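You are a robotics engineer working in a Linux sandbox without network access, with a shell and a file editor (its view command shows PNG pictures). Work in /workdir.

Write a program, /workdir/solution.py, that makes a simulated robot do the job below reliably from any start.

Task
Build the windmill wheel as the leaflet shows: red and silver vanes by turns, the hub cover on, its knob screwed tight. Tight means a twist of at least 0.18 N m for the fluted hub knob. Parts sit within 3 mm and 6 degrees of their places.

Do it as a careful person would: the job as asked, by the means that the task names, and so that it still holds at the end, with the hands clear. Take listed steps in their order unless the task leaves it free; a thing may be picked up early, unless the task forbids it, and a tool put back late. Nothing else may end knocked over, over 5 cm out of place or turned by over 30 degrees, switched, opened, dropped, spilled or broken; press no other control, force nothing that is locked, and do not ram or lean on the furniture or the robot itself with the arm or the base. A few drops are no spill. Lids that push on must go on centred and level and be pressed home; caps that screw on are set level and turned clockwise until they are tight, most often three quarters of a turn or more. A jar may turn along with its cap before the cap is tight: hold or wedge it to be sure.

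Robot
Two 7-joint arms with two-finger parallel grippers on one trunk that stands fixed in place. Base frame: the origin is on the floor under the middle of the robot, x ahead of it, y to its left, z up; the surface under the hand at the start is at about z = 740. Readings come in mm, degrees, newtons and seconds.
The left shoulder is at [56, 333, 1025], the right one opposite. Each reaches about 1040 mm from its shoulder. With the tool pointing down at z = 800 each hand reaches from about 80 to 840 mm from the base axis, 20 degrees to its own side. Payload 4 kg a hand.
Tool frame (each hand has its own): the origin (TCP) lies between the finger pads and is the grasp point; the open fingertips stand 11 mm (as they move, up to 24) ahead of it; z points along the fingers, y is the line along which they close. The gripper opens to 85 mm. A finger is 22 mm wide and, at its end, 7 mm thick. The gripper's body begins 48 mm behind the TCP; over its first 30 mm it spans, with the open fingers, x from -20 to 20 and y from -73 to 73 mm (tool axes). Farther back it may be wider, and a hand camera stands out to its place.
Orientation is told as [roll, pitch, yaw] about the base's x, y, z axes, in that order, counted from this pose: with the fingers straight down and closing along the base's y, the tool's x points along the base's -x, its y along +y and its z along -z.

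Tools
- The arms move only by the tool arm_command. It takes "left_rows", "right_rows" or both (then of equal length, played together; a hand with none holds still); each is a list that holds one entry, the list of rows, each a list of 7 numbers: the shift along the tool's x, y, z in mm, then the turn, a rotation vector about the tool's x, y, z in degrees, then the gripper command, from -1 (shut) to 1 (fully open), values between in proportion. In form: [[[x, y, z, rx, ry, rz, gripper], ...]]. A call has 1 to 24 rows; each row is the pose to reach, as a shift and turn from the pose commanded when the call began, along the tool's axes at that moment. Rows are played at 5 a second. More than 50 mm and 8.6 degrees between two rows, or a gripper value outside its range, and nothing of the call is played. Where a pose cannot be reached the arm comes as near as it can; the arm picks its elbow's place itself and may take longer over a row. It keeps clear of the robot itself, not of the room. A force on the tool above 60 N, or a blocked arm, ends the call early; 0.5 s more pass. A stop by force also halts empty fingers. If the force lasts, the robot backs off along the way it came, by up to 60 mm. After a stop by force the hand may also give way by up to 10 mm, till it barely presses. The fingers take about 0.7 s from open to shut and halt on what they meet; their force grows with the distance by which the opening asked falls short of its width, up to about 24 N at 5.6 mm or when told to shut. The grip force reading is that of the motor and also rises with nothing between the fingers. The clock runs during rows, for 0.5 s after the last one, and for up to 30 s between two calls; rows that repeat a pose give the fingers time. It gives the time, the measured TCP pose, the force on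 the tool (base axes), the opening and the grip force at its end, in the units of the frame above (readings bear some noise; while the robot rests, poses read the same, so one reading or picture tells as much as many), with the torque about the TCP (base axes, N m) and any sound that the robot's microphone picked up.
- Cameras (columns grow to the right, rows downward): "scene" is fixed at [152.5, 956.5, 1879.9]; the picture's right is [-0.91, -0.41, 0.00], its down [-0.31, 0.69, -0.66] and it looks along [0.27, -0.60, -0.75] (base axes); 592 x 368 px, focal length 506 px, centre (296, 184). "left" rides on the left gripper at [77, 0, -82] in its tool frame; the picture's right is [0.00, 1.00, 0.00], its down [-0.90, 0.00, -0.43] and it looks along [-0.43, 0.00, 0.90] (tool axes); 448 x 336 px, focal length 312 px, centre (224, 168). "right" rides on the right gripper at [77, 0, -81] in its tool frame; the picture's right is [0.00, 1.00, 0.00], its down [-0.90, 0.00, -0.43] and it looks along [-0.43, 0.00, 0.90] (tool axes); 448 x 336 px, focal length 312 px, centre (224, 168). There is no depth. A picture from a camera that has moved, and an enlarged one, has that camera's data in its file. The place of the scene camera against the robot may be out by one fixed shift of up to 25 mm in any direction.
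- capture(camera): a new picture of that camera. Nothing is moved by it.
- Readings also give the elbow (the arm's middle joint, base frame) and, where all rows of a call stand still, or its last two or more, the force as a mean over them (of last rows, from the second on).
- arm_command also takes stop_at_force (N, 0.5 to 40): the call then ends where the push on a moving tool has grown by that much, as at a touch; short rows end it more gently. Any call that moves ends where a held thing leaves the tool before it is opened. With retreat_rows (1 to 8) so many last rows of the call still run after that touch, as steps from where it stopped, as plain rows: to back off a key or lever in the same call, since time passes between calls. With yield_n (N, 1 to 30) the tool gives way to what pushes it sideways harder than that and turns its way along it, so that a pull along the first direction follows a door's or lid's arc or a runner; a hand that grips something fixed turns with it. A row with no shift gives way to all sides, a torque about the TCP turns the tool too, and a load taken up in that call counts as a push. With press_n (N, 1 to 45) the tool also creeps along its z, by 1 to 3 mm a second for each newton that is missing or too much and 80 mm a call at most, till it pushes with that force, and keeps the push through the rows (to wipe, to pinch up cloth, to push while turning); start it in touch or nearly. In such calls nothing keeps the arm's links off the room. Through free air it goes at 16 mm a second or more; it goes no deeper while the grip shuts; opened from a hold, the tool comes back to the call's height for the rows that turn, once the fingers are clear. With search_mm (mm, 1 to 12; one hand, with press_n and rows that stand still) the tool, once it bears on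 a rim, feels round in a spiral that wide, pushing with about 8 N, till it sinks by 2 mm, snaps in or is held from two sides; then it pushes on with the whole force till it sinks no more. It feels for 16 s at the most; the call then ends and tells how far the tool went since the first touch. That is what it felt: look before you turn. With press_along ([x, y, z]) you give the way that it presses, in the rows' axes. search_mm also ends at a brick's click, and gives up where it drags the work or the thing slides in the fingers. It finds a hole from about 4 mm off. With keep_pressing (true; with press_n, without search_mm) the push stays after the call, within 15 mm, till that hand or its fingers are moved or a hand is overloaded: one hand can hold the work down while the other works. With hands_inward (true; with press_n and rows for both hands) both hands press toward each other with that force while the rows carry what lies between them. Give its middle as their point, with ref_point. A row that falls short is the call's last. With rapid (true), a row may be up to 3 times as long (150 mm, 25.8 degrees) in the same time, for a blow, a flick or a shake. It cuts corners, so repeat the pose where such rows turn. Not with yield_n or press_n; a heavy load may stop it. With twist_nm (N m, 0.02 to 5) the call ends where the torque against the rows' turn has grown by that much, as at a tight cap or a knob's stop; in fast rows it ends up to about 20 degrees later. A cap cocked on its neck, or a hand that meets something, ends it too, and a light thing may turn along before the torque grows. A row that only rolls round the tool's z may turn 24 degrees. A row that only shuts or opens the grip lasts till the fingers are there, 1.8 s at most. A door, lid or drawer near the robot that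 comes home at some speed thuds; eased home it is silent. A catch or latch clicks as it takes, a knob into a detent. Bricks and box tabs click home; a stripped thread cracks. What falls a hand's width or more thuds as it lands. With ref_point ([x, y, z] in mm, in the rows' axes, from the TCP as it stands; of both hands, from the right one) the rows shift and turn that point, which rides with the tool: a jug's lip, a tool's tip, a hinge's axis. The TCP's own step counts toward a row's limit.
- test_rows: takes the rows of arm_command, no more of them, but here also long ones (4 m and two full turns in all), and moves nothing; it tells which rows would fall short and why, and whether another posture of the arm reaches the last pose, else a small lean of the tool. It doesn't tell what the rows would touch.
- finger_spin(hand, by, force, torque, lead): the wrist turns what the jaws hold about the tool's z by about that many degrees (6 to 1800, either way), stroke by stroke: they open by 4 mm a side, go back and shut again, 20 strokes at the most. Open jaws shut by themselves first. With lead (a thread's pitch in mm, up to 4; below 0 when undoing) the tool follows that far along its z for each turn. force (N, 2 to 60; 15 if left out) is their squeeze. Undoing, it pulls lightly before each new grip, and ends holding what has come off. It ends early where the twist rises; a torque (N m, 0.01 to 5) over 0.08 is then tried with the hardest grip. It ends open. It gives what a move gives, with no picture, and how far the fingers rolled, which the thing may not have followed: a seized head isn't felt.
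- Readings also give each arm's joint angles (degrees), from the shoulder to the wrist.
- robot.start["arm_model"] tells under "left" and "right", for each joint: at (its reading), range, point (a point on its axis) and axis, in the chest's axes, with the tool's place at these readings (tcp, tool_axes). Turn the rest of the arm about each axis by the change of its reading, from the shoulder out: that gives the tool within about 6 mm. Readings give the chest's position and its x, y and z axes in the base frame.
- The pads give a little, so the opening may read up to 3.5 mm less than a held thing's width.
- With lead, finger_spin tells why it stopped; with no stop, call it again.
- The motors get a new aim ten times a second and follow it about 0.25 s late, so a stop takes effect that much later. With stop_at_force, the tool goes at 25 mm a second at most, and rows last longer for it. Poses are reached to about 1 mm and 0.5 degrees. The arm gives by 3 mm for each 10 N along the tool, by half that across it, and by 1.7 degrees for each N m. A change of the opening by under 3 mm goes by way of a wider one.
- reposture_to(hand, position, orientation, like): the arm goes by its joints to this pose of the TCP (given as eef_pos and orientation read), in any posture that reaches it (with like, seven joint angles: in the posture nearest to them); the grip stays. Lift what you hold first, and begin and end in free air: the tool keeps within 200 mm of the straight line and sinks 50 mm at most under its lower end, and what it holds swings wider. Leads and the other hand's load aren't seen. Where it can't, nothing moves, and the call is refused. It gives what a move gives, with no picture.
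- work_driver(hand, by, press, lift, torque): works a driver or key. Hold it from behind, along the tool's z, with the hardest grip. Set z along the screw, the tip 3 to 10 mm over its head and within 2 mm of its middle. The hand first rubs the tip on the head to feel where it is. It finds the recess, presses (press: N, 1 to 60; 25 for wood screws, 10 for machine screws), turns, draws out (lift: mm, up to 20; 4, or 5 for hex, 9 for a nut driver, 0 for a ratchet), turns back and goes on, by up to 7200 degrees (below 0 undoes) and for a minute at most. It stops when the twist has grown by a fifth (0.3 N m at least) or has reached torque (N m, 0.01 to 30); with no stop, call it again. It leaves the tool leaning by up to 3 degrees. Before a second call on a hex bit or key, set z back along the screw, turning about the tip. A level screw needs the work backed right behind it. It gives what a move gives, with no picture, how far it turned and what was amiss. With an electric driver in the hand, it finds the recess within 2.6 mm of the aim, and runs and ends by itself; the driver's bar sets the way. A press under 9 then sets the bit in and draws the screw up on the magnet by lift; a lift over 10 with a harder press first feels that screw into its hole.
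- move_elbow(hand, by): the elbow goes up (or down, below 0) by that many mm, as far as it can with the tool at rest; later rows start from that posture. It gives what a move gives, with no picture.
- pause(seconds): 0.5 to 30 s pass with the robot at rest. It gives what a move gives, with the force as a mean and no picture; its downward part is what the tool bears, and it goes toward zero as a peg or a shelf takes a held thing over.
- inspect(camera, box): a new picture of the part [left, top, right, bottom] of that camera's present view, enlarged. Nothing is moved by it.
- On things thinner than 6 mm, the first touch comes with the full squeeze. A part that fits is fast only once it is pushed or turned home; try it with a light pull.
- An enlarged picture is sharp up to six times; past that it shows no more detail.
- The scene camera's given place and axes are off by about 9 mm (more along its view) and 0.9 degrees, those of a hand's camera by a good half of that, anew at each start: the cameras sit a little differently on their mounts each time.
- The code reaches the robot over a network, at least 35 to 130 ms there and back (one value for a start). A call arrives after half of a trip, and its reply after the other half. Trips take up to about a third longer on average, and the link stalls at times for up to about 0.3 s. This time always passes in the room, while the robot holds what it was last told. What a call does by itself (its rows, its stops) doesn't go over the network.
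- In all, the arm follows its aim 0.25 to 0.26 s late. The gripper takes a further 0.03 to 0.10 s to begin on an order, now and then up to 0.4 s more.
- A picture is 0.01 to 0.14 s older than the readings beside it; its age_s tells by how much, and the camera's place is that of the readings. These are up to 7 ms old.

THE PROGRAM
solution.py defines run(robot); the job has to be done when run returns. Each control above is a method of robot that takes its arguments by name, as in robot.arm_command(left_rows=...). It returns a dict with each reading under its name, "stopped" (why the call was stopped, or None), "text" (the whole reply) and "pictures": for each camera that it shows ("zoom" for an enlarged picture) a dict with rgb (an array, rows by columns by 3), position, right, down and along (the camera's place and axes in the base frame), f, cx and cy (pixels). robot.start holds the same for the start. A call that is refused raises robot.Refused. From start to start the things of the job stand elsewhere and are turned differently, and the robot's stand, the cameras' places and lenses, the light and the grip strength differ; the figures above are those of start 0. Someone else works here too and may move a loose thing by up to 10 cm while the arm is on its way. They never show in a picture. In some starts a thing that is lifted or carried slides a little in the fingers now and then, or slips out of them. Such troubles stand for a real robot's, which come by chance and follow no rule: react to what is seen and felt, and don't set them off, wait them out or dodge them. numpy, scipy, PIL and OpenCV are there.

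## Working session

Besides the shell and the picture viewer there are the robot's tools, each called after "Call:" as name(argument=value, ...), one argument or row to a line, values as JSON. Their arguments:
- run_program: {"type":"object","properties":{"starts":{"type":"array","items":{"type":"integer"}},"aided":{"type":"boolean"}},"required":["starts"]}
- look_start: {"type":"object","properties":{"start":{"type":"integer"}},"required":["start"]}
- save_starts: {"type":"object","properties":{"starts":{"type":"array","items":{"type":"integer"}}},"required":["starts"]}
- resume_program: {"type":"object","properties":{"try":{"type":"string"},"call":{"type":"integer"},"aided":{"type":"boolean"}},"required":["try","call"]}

Start 0 reads:
time: 0.0
left_eef_pos: [294.4, 587.4, 1062.4]
left_orientation: [0.0, 0.0, 0.0]
left_contact_force: [0.2, -0.6, 1.1]
left_torque: [0.01, -0.01, 0.03]
left_gripper_width: 85.2
left_grip_force: 0.1
left_joint angles: [-50.9, 5.8, -3.3, 97.3, 0.3, 76.9, -132.5]
left_elbow: [81.9, 367.0, 1443.6]
right_eef_pos: [439.3, -135.7, 1080.4]
right_orientation: [0.0, 0.0, 0.0]
right_contact_force: [0.2, 0.4, 0.2]
right_torque: [0.01, -0.06, -0.03]
right_gripper_width: 85.2
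right_grip_force: 0.2
right_joint angles: [-0.4, 20.0, -39.8, 80.5, 12.7, 83.9, 141.0]
right_elbow: [200.0, -337.4, 1421.0]
chest position: [-0.0, 0.0, 1024.7]
chest axes: [[1.0, 0.0, 0.0], [0.0, 1.0, 0.0], [0.0, 0.0, 1.0]]
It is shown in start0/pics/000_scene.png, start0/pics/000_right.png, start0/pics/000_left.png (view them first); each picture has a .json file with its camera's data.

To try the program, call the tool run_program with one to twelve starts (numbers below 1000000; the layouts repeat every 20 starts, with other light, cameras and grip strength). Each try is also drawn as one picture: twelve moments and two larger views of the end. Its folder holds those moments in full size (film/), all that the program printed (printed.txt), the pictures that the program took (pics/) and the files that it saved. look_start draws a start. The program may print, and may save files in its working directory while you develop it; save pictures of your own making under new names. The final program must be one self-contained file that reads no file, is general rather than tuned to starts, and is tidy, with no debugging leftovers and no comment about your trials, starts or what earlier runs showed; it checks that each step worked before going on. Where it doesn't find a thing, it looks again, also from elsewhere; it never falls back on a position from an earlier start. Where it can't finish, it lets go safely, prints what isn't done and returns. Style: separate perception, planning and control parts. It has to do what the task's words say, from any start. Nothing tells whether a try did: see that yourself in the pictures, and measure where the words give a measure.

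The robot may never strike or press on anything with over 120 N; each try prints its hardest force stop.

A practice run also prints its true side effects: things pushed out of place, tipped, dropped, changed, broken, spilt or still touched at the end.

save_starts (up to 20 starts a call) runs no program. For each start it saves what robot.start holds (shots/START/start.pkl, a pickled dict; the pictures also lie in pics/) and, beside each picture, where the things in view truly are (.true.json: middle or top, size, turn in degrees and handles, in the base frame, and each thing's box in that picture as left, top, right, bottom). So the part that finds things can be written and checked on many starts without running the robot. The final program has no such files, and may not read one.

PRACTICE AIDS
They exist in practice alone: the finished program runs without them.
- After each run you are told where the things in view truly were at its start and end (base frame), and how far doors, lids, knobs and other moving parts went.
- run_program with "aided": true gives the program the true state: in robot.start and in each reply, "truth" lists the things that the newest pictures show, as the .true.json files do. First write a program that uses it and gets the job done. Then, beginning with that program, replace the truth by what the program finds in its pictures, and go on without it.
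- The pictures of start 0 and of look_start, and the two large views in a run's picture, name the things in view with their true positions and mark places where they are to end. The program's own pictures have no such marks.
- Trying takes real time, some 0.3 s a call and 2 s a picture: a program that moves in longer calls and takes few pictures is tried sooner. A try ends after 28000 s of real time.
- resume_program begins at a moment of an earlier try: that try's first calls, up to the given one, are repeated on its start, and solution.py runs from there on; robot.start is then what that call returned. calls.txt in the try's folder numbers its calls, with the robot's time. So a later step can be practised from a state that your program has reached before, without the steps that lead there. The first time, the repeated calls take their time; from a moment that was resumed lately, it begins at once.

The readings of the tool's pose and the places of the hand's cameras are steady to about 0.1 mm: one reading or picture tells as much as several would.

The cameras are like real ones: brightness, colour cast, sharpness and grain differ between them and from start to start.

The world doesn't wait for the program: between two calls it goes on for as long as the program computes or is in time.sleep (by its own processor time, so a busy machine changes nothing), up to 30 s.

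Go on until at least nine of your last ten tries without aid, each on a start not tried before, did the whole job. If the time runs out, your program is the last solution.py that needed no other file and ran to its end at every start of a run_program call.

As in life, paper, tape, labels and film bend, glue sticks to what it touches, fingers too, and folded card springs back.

```bash
cd /workdir; ls -laR . | head -50; cat start0/pics/*.json; nproc; free -g; python3 -V
```

```text
.:
total 16
drwxr-xr-x  4 agent agent 4096 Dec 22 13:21 .
drwxr-xr-x 22 root  root  4096 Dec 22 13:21 ..
drwxr-xr-x  2 agent agent 4096 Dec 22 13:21 pics
drwxr-xr-x  3 agent agent 4096 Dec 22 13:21 start0

./pics:
total 8
drwxr-xr-x 2 agent agent 4096 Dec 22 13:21 .
drwxr-xr-x 4 agent agent 4096 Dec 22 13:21 ..

./start0:
total 12
drwxr-xr-x 3 agent agent 4096 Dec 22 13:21 .
drwxr-xr-x 4 agent agent 4096 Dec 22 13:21 ..
drwxr-xr-x 2 agent agent 4096 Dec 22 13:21 pics

./start0/pics:
total 716
drwxr-xr-x 2 agent agent   4096 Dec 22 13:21 .
drwxr-xr-x 3 agent agent   4096 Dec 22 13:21 ..
-rw-r--r-- 1 agent agent    193 Jan  1  1970 000_left.json
-rw-r--r-- 1 agent agent 178169 Jan  1  1970 000_left.png
-rw-r--r-- 1 agent agent    192 Jan  1  1970 000_right.json
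-rw-r--r-- 1 agent agent 200502 Jan  1  1970 000_right.png
-rw-r--r-- 1 agent agent    197 Jan  1  1970 000_scene.json
-rw-r--r-- 1 agent agent 329232 Jan  1  1970 000_scene.png
{"position": [217.5, 586.3, 1143.7], "right": [0.0001, 1.0, 0.0015], "down": [0.9024, -0.0007, 0.4311], "along": [0.4311, 0.0013, -0.9024], "f": 312.5, "cx": 224.0, "cy": 168.0, "age_s": 0.032}{"position": [361.9, -135.6, 1162.5], "right": [0.0003, 1.0, 0.0022], "down": [0.902, -0.0012, 0.4316], "along": [0.4316, 0.0018, -0.902], "f": 312.5, "cx": 224.0, "cy": 168.0, "age_s": 0.016}{"position": [152.5, 956.5, 1879.9], "right": [-0.9115, -0.4114, 0.0], "down": [-0.3092, 0.6852, -0.6595], "along": [0.2713, -0.6011, -0.7517], "f": 505.5, "cx": 296.0, "cy": 184.0, "age_s": 0.026}2
               total        used        free      shared  buff/cache   available
Mem:               3           0           3           0           0           3
Swap:              0           0           0
Python 3.13.15
```

View /workdir/start0/pics/000_scene.png

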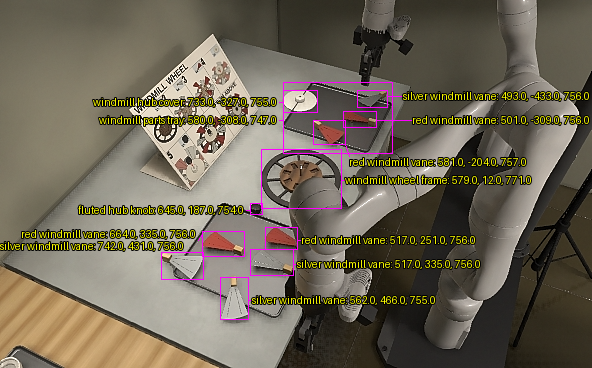

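View /workdir/start0/pics/000_right.png

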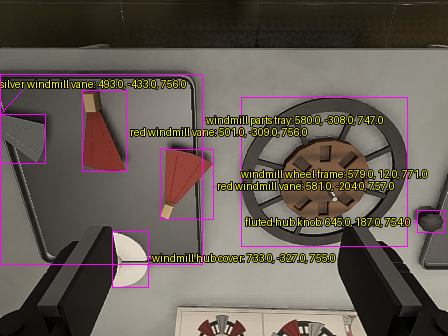

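View /workdir/start0/pics/000_left.png

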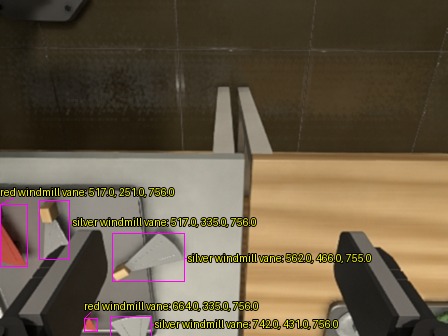

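Call:
save_starts(
  starts=[0,1,2,3,4,5,6,7,8,9,10,11,12,13,14,15,16,17,18,19],
)

```text
shots/0: start.pkl, pics/000_scene.true.json, pics/000_right.true.json, pics/000_left.true.json
shots/1: start.pkl, pics/000_scene.true.json, pics/000_right.true.json, pics/000_left.true.json
shots/2: start.pkl, pics/000_scene.true.json, pics/000_right.true.json, pics/000_left.true.json
shots/3: start.pkl, pics/000_scene.true.json, pics/000_right.true.json, pics/000_left.true.json
shots/4: start.pkl, pics/000_scene.true.json, pics/000_right.true.json, pics/000_left.true.json
shots/5: start.pkl, pics/000_scene.true.json, pics/000_right.true.json, pics/000_left.true.json
shots/6: start.pkl, pics/000_scene.true.json, pics/000_right.true.json, pics/000_left.true.json
shots/7: start.pkl, pics/000_scene.true.json, pics/000_right.true.json, pics/000_left.true.json
shots/8: start.pkl, pics/000_scene.true.json, pics/000_right.true.json, pics/000_left.true.json
shots/9: start.pkl, pics/000_scene.true.json, pics/000_right.true.json, pics/000_left.true.json
shots/10: start.pkl, pics/000_scene.true.json, pics/000_right.true.json, pics/000_left.true.json
shots/11: start.pkl, pics/000_scene.true.json, pics/000_right.true.json, pics/000_left.true.json
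shots/12: start.pkl, pics/000_scene.true.json, pics/000_right.true.json, pics/000_left.true.json
shots/13: start.pkl, pics/000_scene.true.json, pics/000_right.true.json, pics/000_left.true.json
shots/14: start.pkl, pics/000_scene.true.json, pics/000_right.true.json, pics/000_left.true.json
shots/15: start.pkl, pics/000_scene.true.json, pics/000_right.true.json, pics/000_left.true.json
shots/16: start.pkl, pics/000_scene.true.json, pics/000_right.true.json, pics/000_left.true.json
shots/17: start.pkl, pics/000_scene.true.json, pics/000_right.true.json, pics/000_left.true.json
shots/18: start.pkl, pics/000_scene.true.json, pics/000_right.true.json, pics/000_left.true.json
shots/19: start.pkl, pics/000_scene.true.json, pics/000_right.true.json, pics/000_left.true.json
```

```bash
cd /workdir; ls -R shots | head -40; cat shots/0/pics/*scene*.true.json
```

```text
shots:
0
1
10
11
12
13
14
15
16
17
18
19
2
3
4
5
6
7
8
9

shots/0:
pics
start.pkl

shots/0/pics:
000_left.json
000_left.png
000_left.true.json
000_right.json
000_right.png
000_right.true.json
000_scene.json
000_scene.png
000_scene.true.json

shots/1:
pics
start.pkl
{"time_s": 0.0, "things": [{"name": "windmill wheel frame", "centre": [579.0, 12.0, 771.0], "size": [246.0, 246.0, 63.0], "yaw": -84.0, "tilt": 0, "foot_top_z": [740.0, 803.0], "box": [261, 149, 341, 208]}, {"name": "silver windmill vane", "centre": [562.0, 466.0, 755.0], "size": [112.0, 68.0, 25.0], "yaw": 120.0, "tilt": 7, "foot_top_z": [737.0, 774.0], "box": [220, 277, 248, 319]}, {"name": "red windmill vane", "centre": [517.0, 251.0, 756.0], "size": [112.0, 68.0, 25.0], "yaw": 0.0, "tilt": 0, "foot_top_z": [744.0, 769.0], "box": [265, 227, 297, 249]}, {"name": "silver windmill vane", "centre": [517.0, 335.0, 756.0], "size": [112.0, 68.0, 25.0], "yaw":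 0.0, "tilt": 0, "foot_top_z": [744.0, 769.0], "box": [250, 249, 293, 275]}, {"name": "red windmill vane", "centre": [581.0, -204.0, 757.0], "size": [112.0, 68.0, 25.0], "yaw": 156.0, "tilt": 5, "foot_top_z": [742.0, 773.0], "box": [313, 120, 345, 144]}, {"name": "silver windmill vane", "centre": [742.0, 431.0, 756.0], "size": [112.0, 68.0, 25.0], "yaw": -178.0, "tilt": 6, "foot_top_z": [737.0, 775.0], "box": [161, 252, 203, 279]}, {"name": "red windmill vane", "centre": [664.0, 335.0, 756.0], "size": [112.0, 68.0, 25.0], "yaw": 0.0, "tilt": 0, "foot_top_z": [744.0, 769.0], "box": [202, 231, 244, 256]}, {"name": "silver windmill vane", "centre": [493.0, -433.0, 756.0], "size": [112.0, 68.0, 25.0], "yaw": 61.0, "tilt": 6, "foot_top_z": [737.0, 775.0], "box": [357, 90, 387, 107]}, {"name": "red windmill vane", "centre": [501.0, -309.0, 756.0], "size": [112.0, 68.0, 25.0], "yaw": 0.0, "tilt": 0, "foot_top_z": [744.0, 769.0], "box": [343, 111, 376, 127]}, {"name": "windmill hub cover", "centre": [733.0, -327.0, 755.0], "size": [120.0, 120.0, 20.0], "yaw": 90.0, "tilt": 0, "foot_top_z": [745.0, 765.0], "box": [283, 90, 317, 112]}, {"name": "fluted hub knob", "centre": [645.0, 187.0, 754.0], "size": [32.0, 32.0, 24.0], "yaw": -113.0, "tilt": 16, "foot_top_z": [737.0, 772.0], "box": [250, 203, 262, 214]}, {"name": "windmill parts tray", "centre": [580.0, -308.0, 747.0], "size": [270.0, 310.0, 14.0], "yaw": -90.0, "tilt": 0, "foot_top_z": [740.0, 754.0], "box": [283, 82, 392, 153]}]}
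```

```bash
cd /workdir; cat > dump.py <<'E'
import json,pickle,sys
for s in range(20):
    th={}
    L=[]
    for c in ['scene','left','right']:
        for t in json.load(open(f'shots/{s}/pics/000_{c}.true.json'))['things']:
            k=(t['name'],tuple(t['centre']))
            th[k]=t
    st=pickle.load(open(f'shots/{s}/start.pkl','rb'))
    print('---',s, st['left_eef_pos'],st['right_eef_pos'],st['chest position'], st['pictures']['scene']['position'])
    for k,t in sorted(th.items()):
        print('  ',t['name'],t['centre'],t['size'],t['yaw'],t['tilt'],t['foot_top_z'],{a:b for a,b in t.items() if a not in ('name','centre','size','yaw','tilt','foot_top_z','box')})
E
python3 dump.py | head -150; python3 -c "
import pickle
st=pickle.load(open('shots/0/start.pkl','rb'))
for k,v in st.items():
    if k=='pictures':
        for c,p in v.items(): print(c,{a:(b if a!='rgb' else b.shape) for a,b in p.items()})
    else: print(k,v)
"
```

```text
--- 0 [294.4, 587.4, 1062.4] [439.3, -135.7, 1080.4] [-0.0, 0.0, 1024.7] [ 152.5  956.5 1879.9]
   fluted hub knob [645.0, 187.0, 754.0] [32.0, 32.0, 24.0] -113.0 16 [737.0, 772.0] {}
   red windmill vane [501.0, -309.0, 756.0] [112.0, 68.0, 25.0] 0.0 0 [744.0, 769.0] {}
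   red windmill vane [517.0, 251.0, 756.0] [112.0, 68.0, 25.0] 0.0 0 [744.0, 769.0] {}
   red windmill vane [581.0, -204.0, 757.0] [112.0, 68.0, 25.0] 156.0 5 [742.0, 773.0] {}
   red windmill vane [664.0, 335.0, 756.0] [112.0, 68.0, 25.0] 0.0 0 [744.0, 769.0] {}
   silver windmill vane [493.0, -433.0, 756.0] [112.0, 68.0, 25.0] 61.0 6 [737.0, 775.0] {}
   silver windmill vane [517.0, 335.0, 756.0] [112.0, 68.0, 25.0] 0.0 0 [744.0, 769.0] {}
   silver windmill vane [562.0, 466.0, 755.0] [112.0, 68.0, 25.0] 120.0 7 [737.0, 774.0] {}
   silver windmill vane [742.0, 431.0, 756.0] [112.0, 68.0, 25.0] -178.0 6 [737.0, 775.0] {}
   windmill hub cover [733.0, -327.0, 755.0] [120.0, 120.0, 20.0] 90.0 0 [745.0, 765.0] {}
   windmill parts tray [580.0, -308.0, 747.0] [270.0, 310.0, 14.0] -90.0 0 [740.0, 754.0] {}
   windmill wheel frame [579.0, 12.0, 771.0] [246.0, 246.0, 63.0] -84.0 0 [740.0, 803.0] {}
--- 1 [480.7, 402.6, 1023.9] [374.8, -32.2, 1061.3] [-0.0, 0.1, 1024.8] [ -54.7 1382.  1954.5]
   fluted hub knob [613.0, 325.0, 756.0] [32.0, 32.0, 24.0] -110.0 0 [744.0, 768.0] {}
   red windmill vane [361.0, -26.0, 752.0] [112.0, 68.0, 25.0] 0.0 0 [740.0, 765.0] {}
   red windmill vane [430.0, 273.0, 752.0] [112.0, 68.0, 25.0] -1.0 0 [740.0, 765.0] {}
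   red windmill vane [461.0, -238.0, 756.0] [112.0, 68.0, 25.0] -4.0 0 [744.0, 769.0] {}
   red windmill vane [564.0, 435.0, 756.0] [112.0, 68.0, 25.0] 0.0 0 [744.0, 769.0] {}
   silver windmill vane [417.0, 435.0, 756.0] [112.0, 68.0, 25.0] 0.0 0 [744.0, 769.0] {}
   silver windmill vane [443.0, -329.0, 756.0] [112.0, 68.0, 25.0] -171.0 0 [744.0, 769.0] {}
   silver windmill vane [456.0, 558.0, 756.0] [112.0, 68.0, 25.0] -47.0 6 [738.0, 775.0] {}
   silver windmill vane [609.0, 553.0, 756.0] [112.0, 68.0, 25.0] -77.0 7 [737.0, 775.0] {}
   windmill hub cover [616.0, -238.0, 754.0] [120.0, 120.0, 20.0] -4.0 0 [744.0, 764.0] {}
   windmill parts tray [539.0, -243.0, 747.0] [270.0, 310.0, 14.0] -94.0 0 [740.0, 754.0] {}
   windmill vane tray [495.0, 435.0, 747.0] [270.0, 310.0, 14.0] -90.0 0 [740.0, 754.0] {}
   windmill wheel frame [565.0, 91.0, 771.0] [246.0, 246.0, 63.0] 91.0 0 [740.0, 803.0] {}
--- 2 [498.1, 217.2, 1013.6] [428.9, -165.6, 1082.3] [0.0, -0.2, 1024.6] [ 220.3  790.  1424. ]
   fluted hub knob [687.0, 232.0, 756.0] [32.0, 32.0, 24.0] 114.0 0 [744.0, 768.0] {}
   red windmill vane [531.0, -212.0, 756.0] [112.0, 68.0, 25.0] 1.0 0 [744.0, 769.0] {}
   red windmill vane [532.0, -296.0, 756.0] [112.0, 68.0, 25.0] 1.0 0 [744.0, 769.0] {}
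   red windmill vane [545.0, 255.0, 756.0] [112.0, 68.0, 25.0] 4.0 0 [744.0, 769.0] {}
   red windmill vane [686.0, 348.0, 756.0] [112.0, 68.0, 25.0] 4.0 0 [744.0, 769.0] {}
   silver windmill vane [455.0, 491.0, 754.0] [112.0, 68.0, 25.0] 107.0 4 [738.0, 770.0] {}
   silver windmill vane [525.0, -455.0, 754.0] [112.0, 68.0, 25.0] -69.0 4 [738.0, 770.0] {}
   silver windmill vane [539.0, 339.0, 756.0] [112.0, 68.0, 25.0] 4.0 0 [744.0, 769.0] {}
   silver windmill vane [562.0, 470.0, 756.0] [112.0, 68.0, 25.0] -98.0 6 [737.0, 775.0] {}
   windmill hub cover [681.0, -270.0, 754.0] [120.0, 120.0, 20.0] -180.0 0 [744.0, 764.0] {}
   windmill parts tray [611.0, -294.0, 747.0] [270.0, 310.0, 14.0] -89.0 0 [740.0, 754.0] {}
   windmill vane tray [617.0, 344.0, 747.0] [270.0, 310.0, 14.0] -86.0 0 [740.0, 754.0] {}
   windmill wheel frame [597.0, 33.0, 771.0] [246.0, 246.0, 63.0] -176.0 0 [740.0, 803.0] {}
--- 3 [434.2, 150.9, 1069.0] [494.3, -226.4, 1059.8] [-0.1, -0.0, 1024.7] [-194.3  882.1 2204.5]
   fluted hub knob [679.0, 162.0, 756.0] [32.0, 32.0, 24.0] -93.0 0 [744.0, 768.0] {}
   red windmill vane [450.0, 189.0, 756.0] [112.0, 68.0, 25.0] 40.0 6 [737.0, 775.0] {}
   red windmill vane [530.0, -303.0, 756.0] [112.0, 68.0, 25.0] 2.0 0 [744.0, 769.0] {}
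   red windmill vane [533.0, -387.0, 756.0] [112.0, 68.0, 25.0] 2.0 0 [744.0, 769.0] {}
   red windmill vane [682.0, 278.0, 756.0] [112.0, 68.0, 25.0] -7.0 0 [744.0, 769.0] {}
   silver windmill vane [510.0, -531.0, 756.0] [112.0, 68.0, 25.0] 85.0 6 [738.0, 775.0] {}
   silver windmill vane [536.0, 295.0, 756.0] [112.0, 68.0, 25.0] -7.0 0 [744.0, 769.0] {}
   silver windmill vane [569.0, 422.0, 756.0] [112.0, 68.0, 25.0] -111.0 6 [737.0, 775.0] {}
   silver windmill vane [697.0, 374.0, 756.0] [112.0, 68.0, 25.0] -6.0 0 [744.0, 769.0] {}
   windmill hub cover [690.0, -422.0, 754.0] [120.0, 120.0, 20.0] 82.0 0 [744.0, 764.0] {}
   windmill parts tray [611.0, -385.0, 747.0] [270.0, 310.0, 14.0] -88.0 0 [740.0, 754.0] {}
   windmill vane tray [614.0, 286.0, 747.0] [270.0, 310.0, 14.0] -97.0 0 [740.0, 754.0] {}
   windmill wheel frame [664.0, -94.0, 771.0] [246.0, 246.0, 63.0] -174.0 0 [740.0, 803.0] {}
--- 4 [479.0, 256.4, 1075.5] [444.8, -115.7, 1088.0] [-0.1, -0.1, 1024.7] [ 123.   784.9 1396.7]
   fluted hub knob [644.0, 311.0, 756.0] [32.0, 32.0, 24.0] -117.0 0 [744.0, 768.0] {}
   red windmill vane [524.0, -280.0, 756.0] [112.0, 68.0, 25.0] 8.0 0 [744.0, 769.0] {}
   red windmill vane [526.0, 332.0, 756.0] [112.0, 68.0, 25.0] -6.0 0 [744.0, 769.0] {}
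   red windmill vane [585.0, -157.0, 756.0] [112.0, 68.0, 25.0] 3.0 0 [744.0, 769.0] {}
   red windmill vane [682.0, 399.0, 756.0] [112.0, 68.0, 25.0] -6.0 0 [744.0, 769.0] {}
   silver windmill vane [529.0, 535.0, 756.0] [112.0, 68.0, 25.0] 92.0 10 [736.0, 776.0] {}
   silver windmill vane [535.0, 415.0, 756.0] [112.0, 68.0, 25.0] -6.0 0 [744.0, 769.0] {}
   silver windmill vane [536.0, -363.0, 756.0] [112.0, 68.0, 25.0] 8.0 0 [744.0, 769.0] {}
   silver windmill vane [691.0, 482.0, 756.0] [112.0, 68.0, 25.0] -6.0 0 [744.0, 769.0] {}
   windmill hub cover [687.0, -280.0, 754.0] [120.0, 120.0, 20.0] 132.0 0 [744.0, 764.0] {}
   windmill parts tray [602.0, -269.0, 747.0] [270.0, 310.0, 14.0] -82.0 0 [740.0, 754.0] {}
   windmill vane tray [613.0, 407.0, 747.0] [270.0, 310.0, 14.0] -96.0 0 [740.0, 754.0] {}
   windmill wheel frame [579.0, 61.0, 771.0] [246.0, 246.0, 63.0] -16.0 0 [740.0, 803.0] {}
--- 5 [542.7, 218.6, 986.0] [490.4, -234.3, 983.0] [-0.0, 0.1, 1024.7] [ 404.8 -756.9 1532.6]
   fluted hub knob [699.0, 191.0, 756.0] [32.0, 32.0, 24.0] 124.0 0 [744.0, 768.0] {}
   red windmill vane [586.0, -354.0, 756.0] [112.0, 68.0, 25.0] -14.0 0 [744.0, 769.0] {}
   red windmill vane [590.0, 206.0, 756.0] [112.0, 68.0, 25.0] 7.0 0 [744.0, 769.0] {}
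   red windmill vane [606.0, -273.0, 756.0] [112.0, 68.0, 25.0] -14.0 0 [744.0, 769.0] {}
   red windmill vane [726.0, 306.0, 756.0] [112.0, 68.0, 25.0] 7.0 0 [744.0, 769.0] {}
   silver windmill vane [520.0, 482.0, 752.0] [112.0, 68.0, 25.0] 138.0 0 [740.0, 765.0] {}
   silver windmill vane [544.0, -478.0, 756.0] [112.0, 68.0, 25.0] 56.0 6 [737.0, 775.0] {}
   silver windmill vane [580.0, 289.0, 756.0] [112.0, 68.0, 25.0] 7.0 0 [744.0, 769.0] {}
   silver windmill vane [716.0, 389.0, 756.0] [112.0, 68.0, 25.0] 7.0 0 [744.0, 769.0] {}
   windmill hub cover [744.0, -363.0, 754.0] [120.0, 120.0, 20.0] 65.0 0 [744.0, 764.0] {}
   windmill parts tray [662.0, -373.0, 747.0] [270.0, 310.0, 14.0] -104.0 0 [740.0, 754.0] {}
   windmill vane tray [658.0, 298.0, 747.0] [270.0, 310.0, 14.0] -83.0 0 [740.0, 754.0] {}
   windmill wheel frame [609.0, -26.0, 771.0] [246.0, 246.0, 63.0] 105.0 0 [740.0, 803.0] {}
--- 6 [488.0, 239.2, 1055.2] [529.0, -124.1, 1025.2] [0.1, -0.0, 1024.9] [ 179.  -232.3 2147.8]
   fluted hub knob [566.0, 190.0, 752.0] [32.0, 32.0, 24.0] 75.0 0 [740.0, 764.0] {}
   red windmill vane [459.0, -208.0, 756.0] [112.0, 68.0, 25.0] 171.0 9 [736.0, 775.0] {}
   red windmill vane [509.0, -329.0, 756.0] [112.0, 68.0, 25.0] -4.0 0 [744.0, 769.0] {}
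   red windmill vane [557.0, 297.0, 756.0] [112.0, 68.0, 25.0] 2.0 0 [744.0, 769.0] {}
   red windmill vane [708.0, 352.0, 756.0] [112.0, 68.0, 25.0] -58.0 0 [744.0, 769.0] {}
   silver windmill vane [502.0, -413.0, 756.0] [112.0, 68.0, 25.0] -4.0 0 [744.0, 769.0] {}
   silver windmill vane [552.0, 464.0, 756.0] [112.0, 68.0, 25.0] 2.0 0 [744.0, 769.0] {}
   silver windmill vane [554.0, 381.0, 756.0] [112.0, 68.0, 25.0] 2.0 0 [744.0, 769.0] {}
   silver windmill vane [698.0, 469.0, 756.0] [112.0, 68.0, 25.0] 2.0 0 [744.0, 769.0] {}
   windmill hub cover [668.0, -297.0, 754.0] [120.0, 120.0, 20.0] -156.0 0 [744.0, 764.0] {}
   windmill leaflet [921.0, -14.0, 873.0] [420.0, 193.0, 265.0] -101.0 0 [740.0, 1005.0] {}
   windmill parts tray [587.0, -335.0, 747.0] [270.0, 310.0, 14.0] -94.0 0 [740.0, 754.0] {}
   windmill vane tray [632.0, 383.0, 747.0] [270.0, 310.0, 14.0] -88.0 0 [740.0, 754.0] {}
   windmill wheel frame [603.0, 10.0, 771.0] [246.0, 246.0, 63.0] -88.0 0 [740.0, 803.0] {}
--- 7 [549.1, 302.9, 993.6] [450.6, -90.9, 1077.8] [-0.0, 0.3, 1024.8] [ 212.8 -592.4 1538.7]
   fluted hub knob [797.0, 237.0, 752.0] [32.0, 32.0, 24.0] 89.0 0 [740.0, 764.0] {}
   red windmill vane [500.0, -266.0, 756.0] [112.0, 68.0, 25.0] 0.0 0 [744.0, 769.0] {}
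   red windmill vane [500.0, -182.0, 756.0] [112.0, 68.0, 25.0] 0.0 0 [744.0, 769.0] {}
   red windmill vane [539.0, 244.0, 756.0] [112.0, 68.0, 25.0] 6.0 0 [744.0, 769.0] {}
   red windmill vane [664.0, 335.0, 756.0] [112.0, 68.0, 25.0] 0.0 0 [744.0, 769.0] {}
   silver windmill vane [517.0, 335.0, 756.0] [112.0, 68.0, 25.0] 0.0 0 [744.0, 769.0] {}
   silver windmill vane [530.0, 476.0, 756.0] [112.0, 68.0, 25.0] 60.0 9 [736.0, 775.0] {}
   silver windmill vane [558.0, -392.0, 756.0] [112.0, 68.0, 25.0] 70.0 6 [737.0, 775.0] {}
   silver windmill vane [664.0, 419.0, 756.0] [112.0, 68.0, 25.0] 0.0 0 [744.0, 769.0] {}
   windmill hub cover [664.0, -224.0, 754.0] [120.0, 120.0, 20.0] 80.0 0 [744.0, 764.0] {}
   windmill parts tray [578.0, -266.0, 747.0] [270.0, 310.0, 14.0] -90.0 0 [740.0, 754.0] {}
   windmill vane tray [595.0, 335.0, 747.0] [270.0, 310.0, 14.0] -90.0 0 [740.0, 754.0] {}
   windmill wheel frame [588.0, 35.0, 771.0] [246.0, 246.0, 63.0] 101.0 0 [740.0, 803.0] {}
--- 8 [510.1, 187.3, 1021.1] [515.8, -170.9, 1027.3] [0.2, -0.2, 1024.8] [ 430.7 -808.9 1481.8]
   fluted hub knob [730.0, 227.0, 752.0] [32.0, 32.0, 24.0] 103.0 0 [740.0, 764.0] {}
   red windmill vane [461.0, 177.0, 756.0] [112.0, 68.0, 25.0] 118.0 4 [740.0, 772.0] {}
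   red windmill vane [467.0, -345.0, 756.0] [112.0, 68.0, 25.0] -6.0 0 [744.0, 769.0] {}
   red windmill vane [467.0, -254.0, 756.0] [112.0, 68.0, 25.0] 170.0 0 [744.0, 769.0] {}
   red windmill vane [624.0, 294.0, 756.0] [112.0, 68.0, 25.0] 2.0 0 [744.0, 769.0] {}
   silver windmill vane [393.0, -462.0, 756.0] [112.0, 68.0, 25.0] 34.0 6 [738.0, 775.0] {}
   silver windmill vane [475.0, 417.0, 756.0] [112.0, 68.0, 25.0] -103.0 6 [737.0, 775.0] {}
   silver windmill vane [477.0, 290.0, 756.0] [112.0, 68.0, 25.0] 2.0 0 [744.0, 769.0] {}
   silver windmill vane [609.0, 447.0, 754.0] [112.0, 68.0, 25.0] 2.0 11 [735.0, 774.0] {}
   windmill hub cover [599.0, -316.0, 754.0] [120.0, 120.0, 20.0] -6.0 0 [744.0, 764.0] {}
   windmill leaflet [869.0, -137.0, 873.0] [420.0, 193.0, 265.0] -78.0 0 [740.0, 1005.0] {}
   windmill parts tray [544.0, -353.0, 747.0] [270.0, 310.0, 14.0] -96.0 0 [740.0, 754.0] {}
   windmill vane tray [556.0, 292.0, 747.0] [270.0, 310.0, 14.0] -88.0 0 [740.0, 754.0] {}
   windmill wheel frame [512.0, -32.0, 771.0] [246.0, 246.0, 63.0] 1.0 0 [740.0, 803.0] {}
--- 9 [515.2, 172.5, 1045.2] [494.7, -225.7, 993.0] [-0.1, -0.0, 1024.8] [-453.3 1335.2 2281.3]
   fluted hub knob [690.0, 210.0, 756.0] [32.0, 32.0, 24.0] -131.0 0 [744.0, 768.0] {}
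   red windmill vane [575.0, -283.0, 756.0] [112.0, 68.0, 25.0] 11.0 0 [744.0, 769.0] {}
   red windmill vane [590.0, 177.0, 756.0] [112.0, 68.0, 25.0] 11.0 0 [744.0, 769.0] {}
   red windmill vane [591.0, -365.0, 756.0] [112.0, 68.0, 25.0] 11.0 0 [744.0, 769.0] {}
   red windmill vane [718.0, 287.0, 756.0] [112.0, 68.0, 25.0] 11.0 0 [744.0, 769.0] {}
   silver windmill vane [534.0, 365.0, 756.0] [112.0, 68.0, 25.0] -47.0 1 [743.0, 769.0] {}
   silver windmill vane [574.0, 259.0, 756.0] [112.0, 68.0, 25.0] 11.0 0 [744.0, 769.0] {}
   silver windmill vane [607.0, -447.0, 756.0] [112.0, 68.0, 25.0] 11.0 0 [744.0, 769.0] {}
   silver windmill vane [737.0, 411.0, 756.0] [112.0, 68.0, 25.0] -100.0 6 [737.0, 775.0] {}
   windmill hub cover [749.0, -329.0, 754.0] [120.0, 120.0, 20.0] 113.0 0 [744.0, 764.0] {}
   windmill parts tray [668.0, -350.0, 747.0] [270.0, 310.0, 14.0] -79.0 0 [740.0, 754.0] {}
   windmill vane tray [651.0, 274.0, 747.0] [270.0, 310.0, 14.0] -79.0 0 [740.0, 754.0] {}
   windmill wheel frame [662.0, -32.0, 771.0] [246.0, 246.0, 63.0] -92.0 0 [740.0, 803.0] {}
--- 10 [505.8, 199.3, 1010.2] [512.3, -182.1, 990.9] [-0.1, -0.1, 1024.8] [ 251.8  724.3 1464.6]
   fluted hub knob [665.0, 185.0, 756.0] [32.0, 32.0, 24.0] -34.0 0 [744.0, 768.0] {}
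   red windmill vane [465.0, -338.0, 756.0] [112.0, 68.0, 25.0] -1.0 0 [744.0, 769.0] {}
   red windmill vane [466.0, -255.0, 756.0] [112.0, 68.0, 25.0] -1.0 0 [744.0, 769.0] {}
   red windmill vane [477.0, 167.0, 756.0] [112.0, 68.0, 25.0] 5.0 0 [744.0, 769.0] {}
   red windmill vane [616.0, 264.0, 756.0] [112.0, 68.0, 25.0] 5.0 0 [744.0, 769.0] {}
   silver windmill vane [449.0, 365.0, 756.0] [112.0, 68.0, 25.0] -61.0 7 [737.0, 776.0] {}
   silver windmill vane [469.0, 251.0, 756.0] [112.0, 68.0, 25.0] 5.0 0 [744.0, 769.0] {}
   silver windmill vane [559.0, -453.0, 756.0] [112.0, 68.0, 25.0] 70.0 7 [737.0, 775.0] {}
stopped None
text time: 0.0
left_eef_pos: [294.4, 587.4, 1062.4]
left_orientation: [0.0, 0.0, 0.0]
left_contact_force: [0.2, -0.6, 1.1]
left_torque: [0.01, -0.01, 0.03]
left_gripper_width: 85.2
left_grip_force: 0.1
left_joint angles: [-50.9, 5.8, -3.3, 97.3, 0.3, 76.9, -132.5]
left_elbow: [81.9, 367.0, 1443.6]
right_eef_pos: [439.3, -135.7, 1080.4]
right_orientation: [0.0, 0.0, 0.0]
right_contact_force: [0.2, 0.4, 0.2]
right_torque: [0.01, -0.06, -0.03]
right_gripper_width: 85.2
right_grip_force: 0.2
right_joint angles: [-0.4, 20.0, -39.8, 80.5, 12.7, 83.9, 141.0]
right_elbow: [200.0, -337.4, 1421.0]
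chest position: [-0.0, 0.0, 1024.7]
chest axes: [[1.0, 0.0, 0.0], [0.0, 1.0, 0.0], [0.0, 0.0, 1.0]]
time 0.0
left_eef_pos [294.4, 587.4, 1062.4]
left_orientation [0.0, 0.0, 0.0]
left_contact_force [0.2, -0.6, 1.1]
left_torque [0.01, -0.01, 0.03]
left_gripper_width 85.2
left_grip_force 0.1
left_joint angles [-50.9, 5.8, -3.3, 97.3, 0.3, 76.9, -132.5]
left_elbow [81.9, 367.0, 1443.6]
right_eef_pos [439.3, -135.7, 1080.4]
right_orientation [0.0, 0.0, 0.0]
right_contact_force [0.2, 0.4, 0.2]
right_torque [0.01, -0.06, -0.03]
right_gripper_width 85.2
right_grip_force 0.2
right_joint angles [-0.4, 20.0, -39.8, 80.5, 12.7, 83.9, 141.0]
right_elbow [200.0, -337.4, 1421.0]
chest position [-0.0, 0.0, 1024.7]
chest axes [[1.0, 0.0, 0.0], [0.0, 1.0, 0.0], [0.0, 0.0, 1.0]]
scene {'position': array([ 152.5,  956.5, 1879.9]), 'right': array([-0.9115, -0.4114,  0.    ]), 'down': array([-0.3092,  0.6852, -0.6595]), 'along': array([ 0.2713, -0.6011, -0.7517]), 'f': 505.5, 'cx': 296.0, 'cy': 184.0, 'age_s': 0.026, 'rgb': (368, 592, 3)}
right {'position': array([ 361.9, -135.6, 1162.5]), 'right': array([3.0e-04, 1.0e+00, 2.2e-03]), 'down': array([ 0.902 , -0.0012,  0.4316]), 'along': array([ 0.4316,  0.0018, -0.902 ]), 'f': 312.5, 'cx': 224.0, 'cy': 168.0, 'age_s': 0.016, 'rgb': (336, 448, 3)}
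left {'position': array([ 217.5,  586.3, 1143.7]), 'right': array([1.0e-04, 1.0e+00, 1.5e-03]), 'down': array([ 9.024e-01, -7.000e-04,  4.311e-01]), 'along': array([ 0.4311,  0.0013, -0.9024]), 'f': 312.5, 'cx': 224.0, 'cy': 168.0, 'age_s': 0.032, 'rgb': (336, 448, 3)}
arm_model {'left': {'at': [-50.86, 5.85, -3.26, 97.31, 0.34, 76.85, -132.47], 'range': [[-175.0, 175.0], [-126.0, 126.0], [-175.0, 175.0], [2.0, 145.0], [-175.0, 175.0], [-117.0, 117.0], [-175.0, 175.0]], 'point': [[60.0, 330.0, -128.4], [55.8, 333.4, 0.0], [64.4, 354.0, 209.3], [82.7, 366.4, 418.6], [224.4, 511.8, 371.2], [294.2, 587.8, 347.1], [294.3, 587.6, 179.7]], 'axis': [[0.0, 0.0, -1.0], [-0.7756, 0.6313, 0.0], [0.0643, 0.079, 0.9948], [-0.7386, 0.6742, -0.0058], [0.6575, 0.7183, -0.2275], [-0.7377, 0.6752, -0.0001], [0.0001, 0.0, -1.0]], 'slides': [False, False, False, False, False, False, False], 'tcp': [294.3, 587.6, 37.6], 'tool_axes': [[-1.0, 0.0, -0.0001], [0.0, 1.0, 0.0], [0.0001, 0.0, -1.0]]}, 'right': {'at': [-0.41, 20.04, -39.8, 80.51, 12.73, 83.95, 141.0], 'range': [[-175.0, 175.0], [-126.0, 126.0], [-175.0, 175.0], [2.0, 145.0], [-175.0, 175.0], [-117.0, 117.0], [-175.0, 175.0]], 'point': [[60.0, -330.0, -128.4], [60.0, -335.4, 0.0], [132.0, -342.3, 197.6], [200.3, -337.9, 396.7], [357.6, -202.5, 376.2], [439.4, -136.1, 365.2], [439.3, -135.9, 197.7]], 'axis': [[0.0, 0.0, 1.0], [0.0072, 1.0, 0.0], [-0.3426, 0.0025, -0.9395], [-0.5958, 0.7726, 0.2193], [-0.773, -0.6257, 0.1048], [-0.6292, 0.7773, 0.0002], [-0.0004, -0.0006, 1.0]], 'slides': [False, False, False, False, False, False, False], 'tcp': [439.4, -135.8, 55.6], 'tool_axes': [[-1.0, 0.0002, -0.0004], [0.0002, 1.0, 0.0006], [0.0004, 0.0006, -1.0]]}}Traceback (most recent call last):
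  File "/workdir/dump.py", line 12, in <module>
    print('  ',t['name'],t['centre'],t['size'],t['yaw'],t['tilt'],t['foot_top_z'],{a:b for a,b in t.items() if a not in ('name','centre','size','yaw','tilt','foot_top_z','box')})
    ~~~~~^^^^^^^^^^^^^^^^^^^^^^^^^^^^^^^^^^^^^^^^^^^^^^^^^^^^^^^^^^^^^^^^^^^^^^^^^^^^^^^^^^^^^^^^^^^^^^^^^^^^^^^^^^^^^^^^^^^^^^^^^^^^^^^^^^^^^^^^^^^^^^^^^^^^^^^^^^^^^^^^^^^^^^^^^
BrokenPipeError: [Errno 32] Broken pipe
```

```bash
cd /workdir; mkdir -p v; python3 -c "
from PIL import Image
for g in range(2):
  W=Image.new('RGB',(592*3,368*3))
  for i in range(9):
    W.paste(Image.open(f'shots/{g*9+i}/pics/000_scene.png'),(592*(i%3),368*(i//3)))
  W.save(f'v/scenes{g}.png')
"
```

```text
(no output)
```

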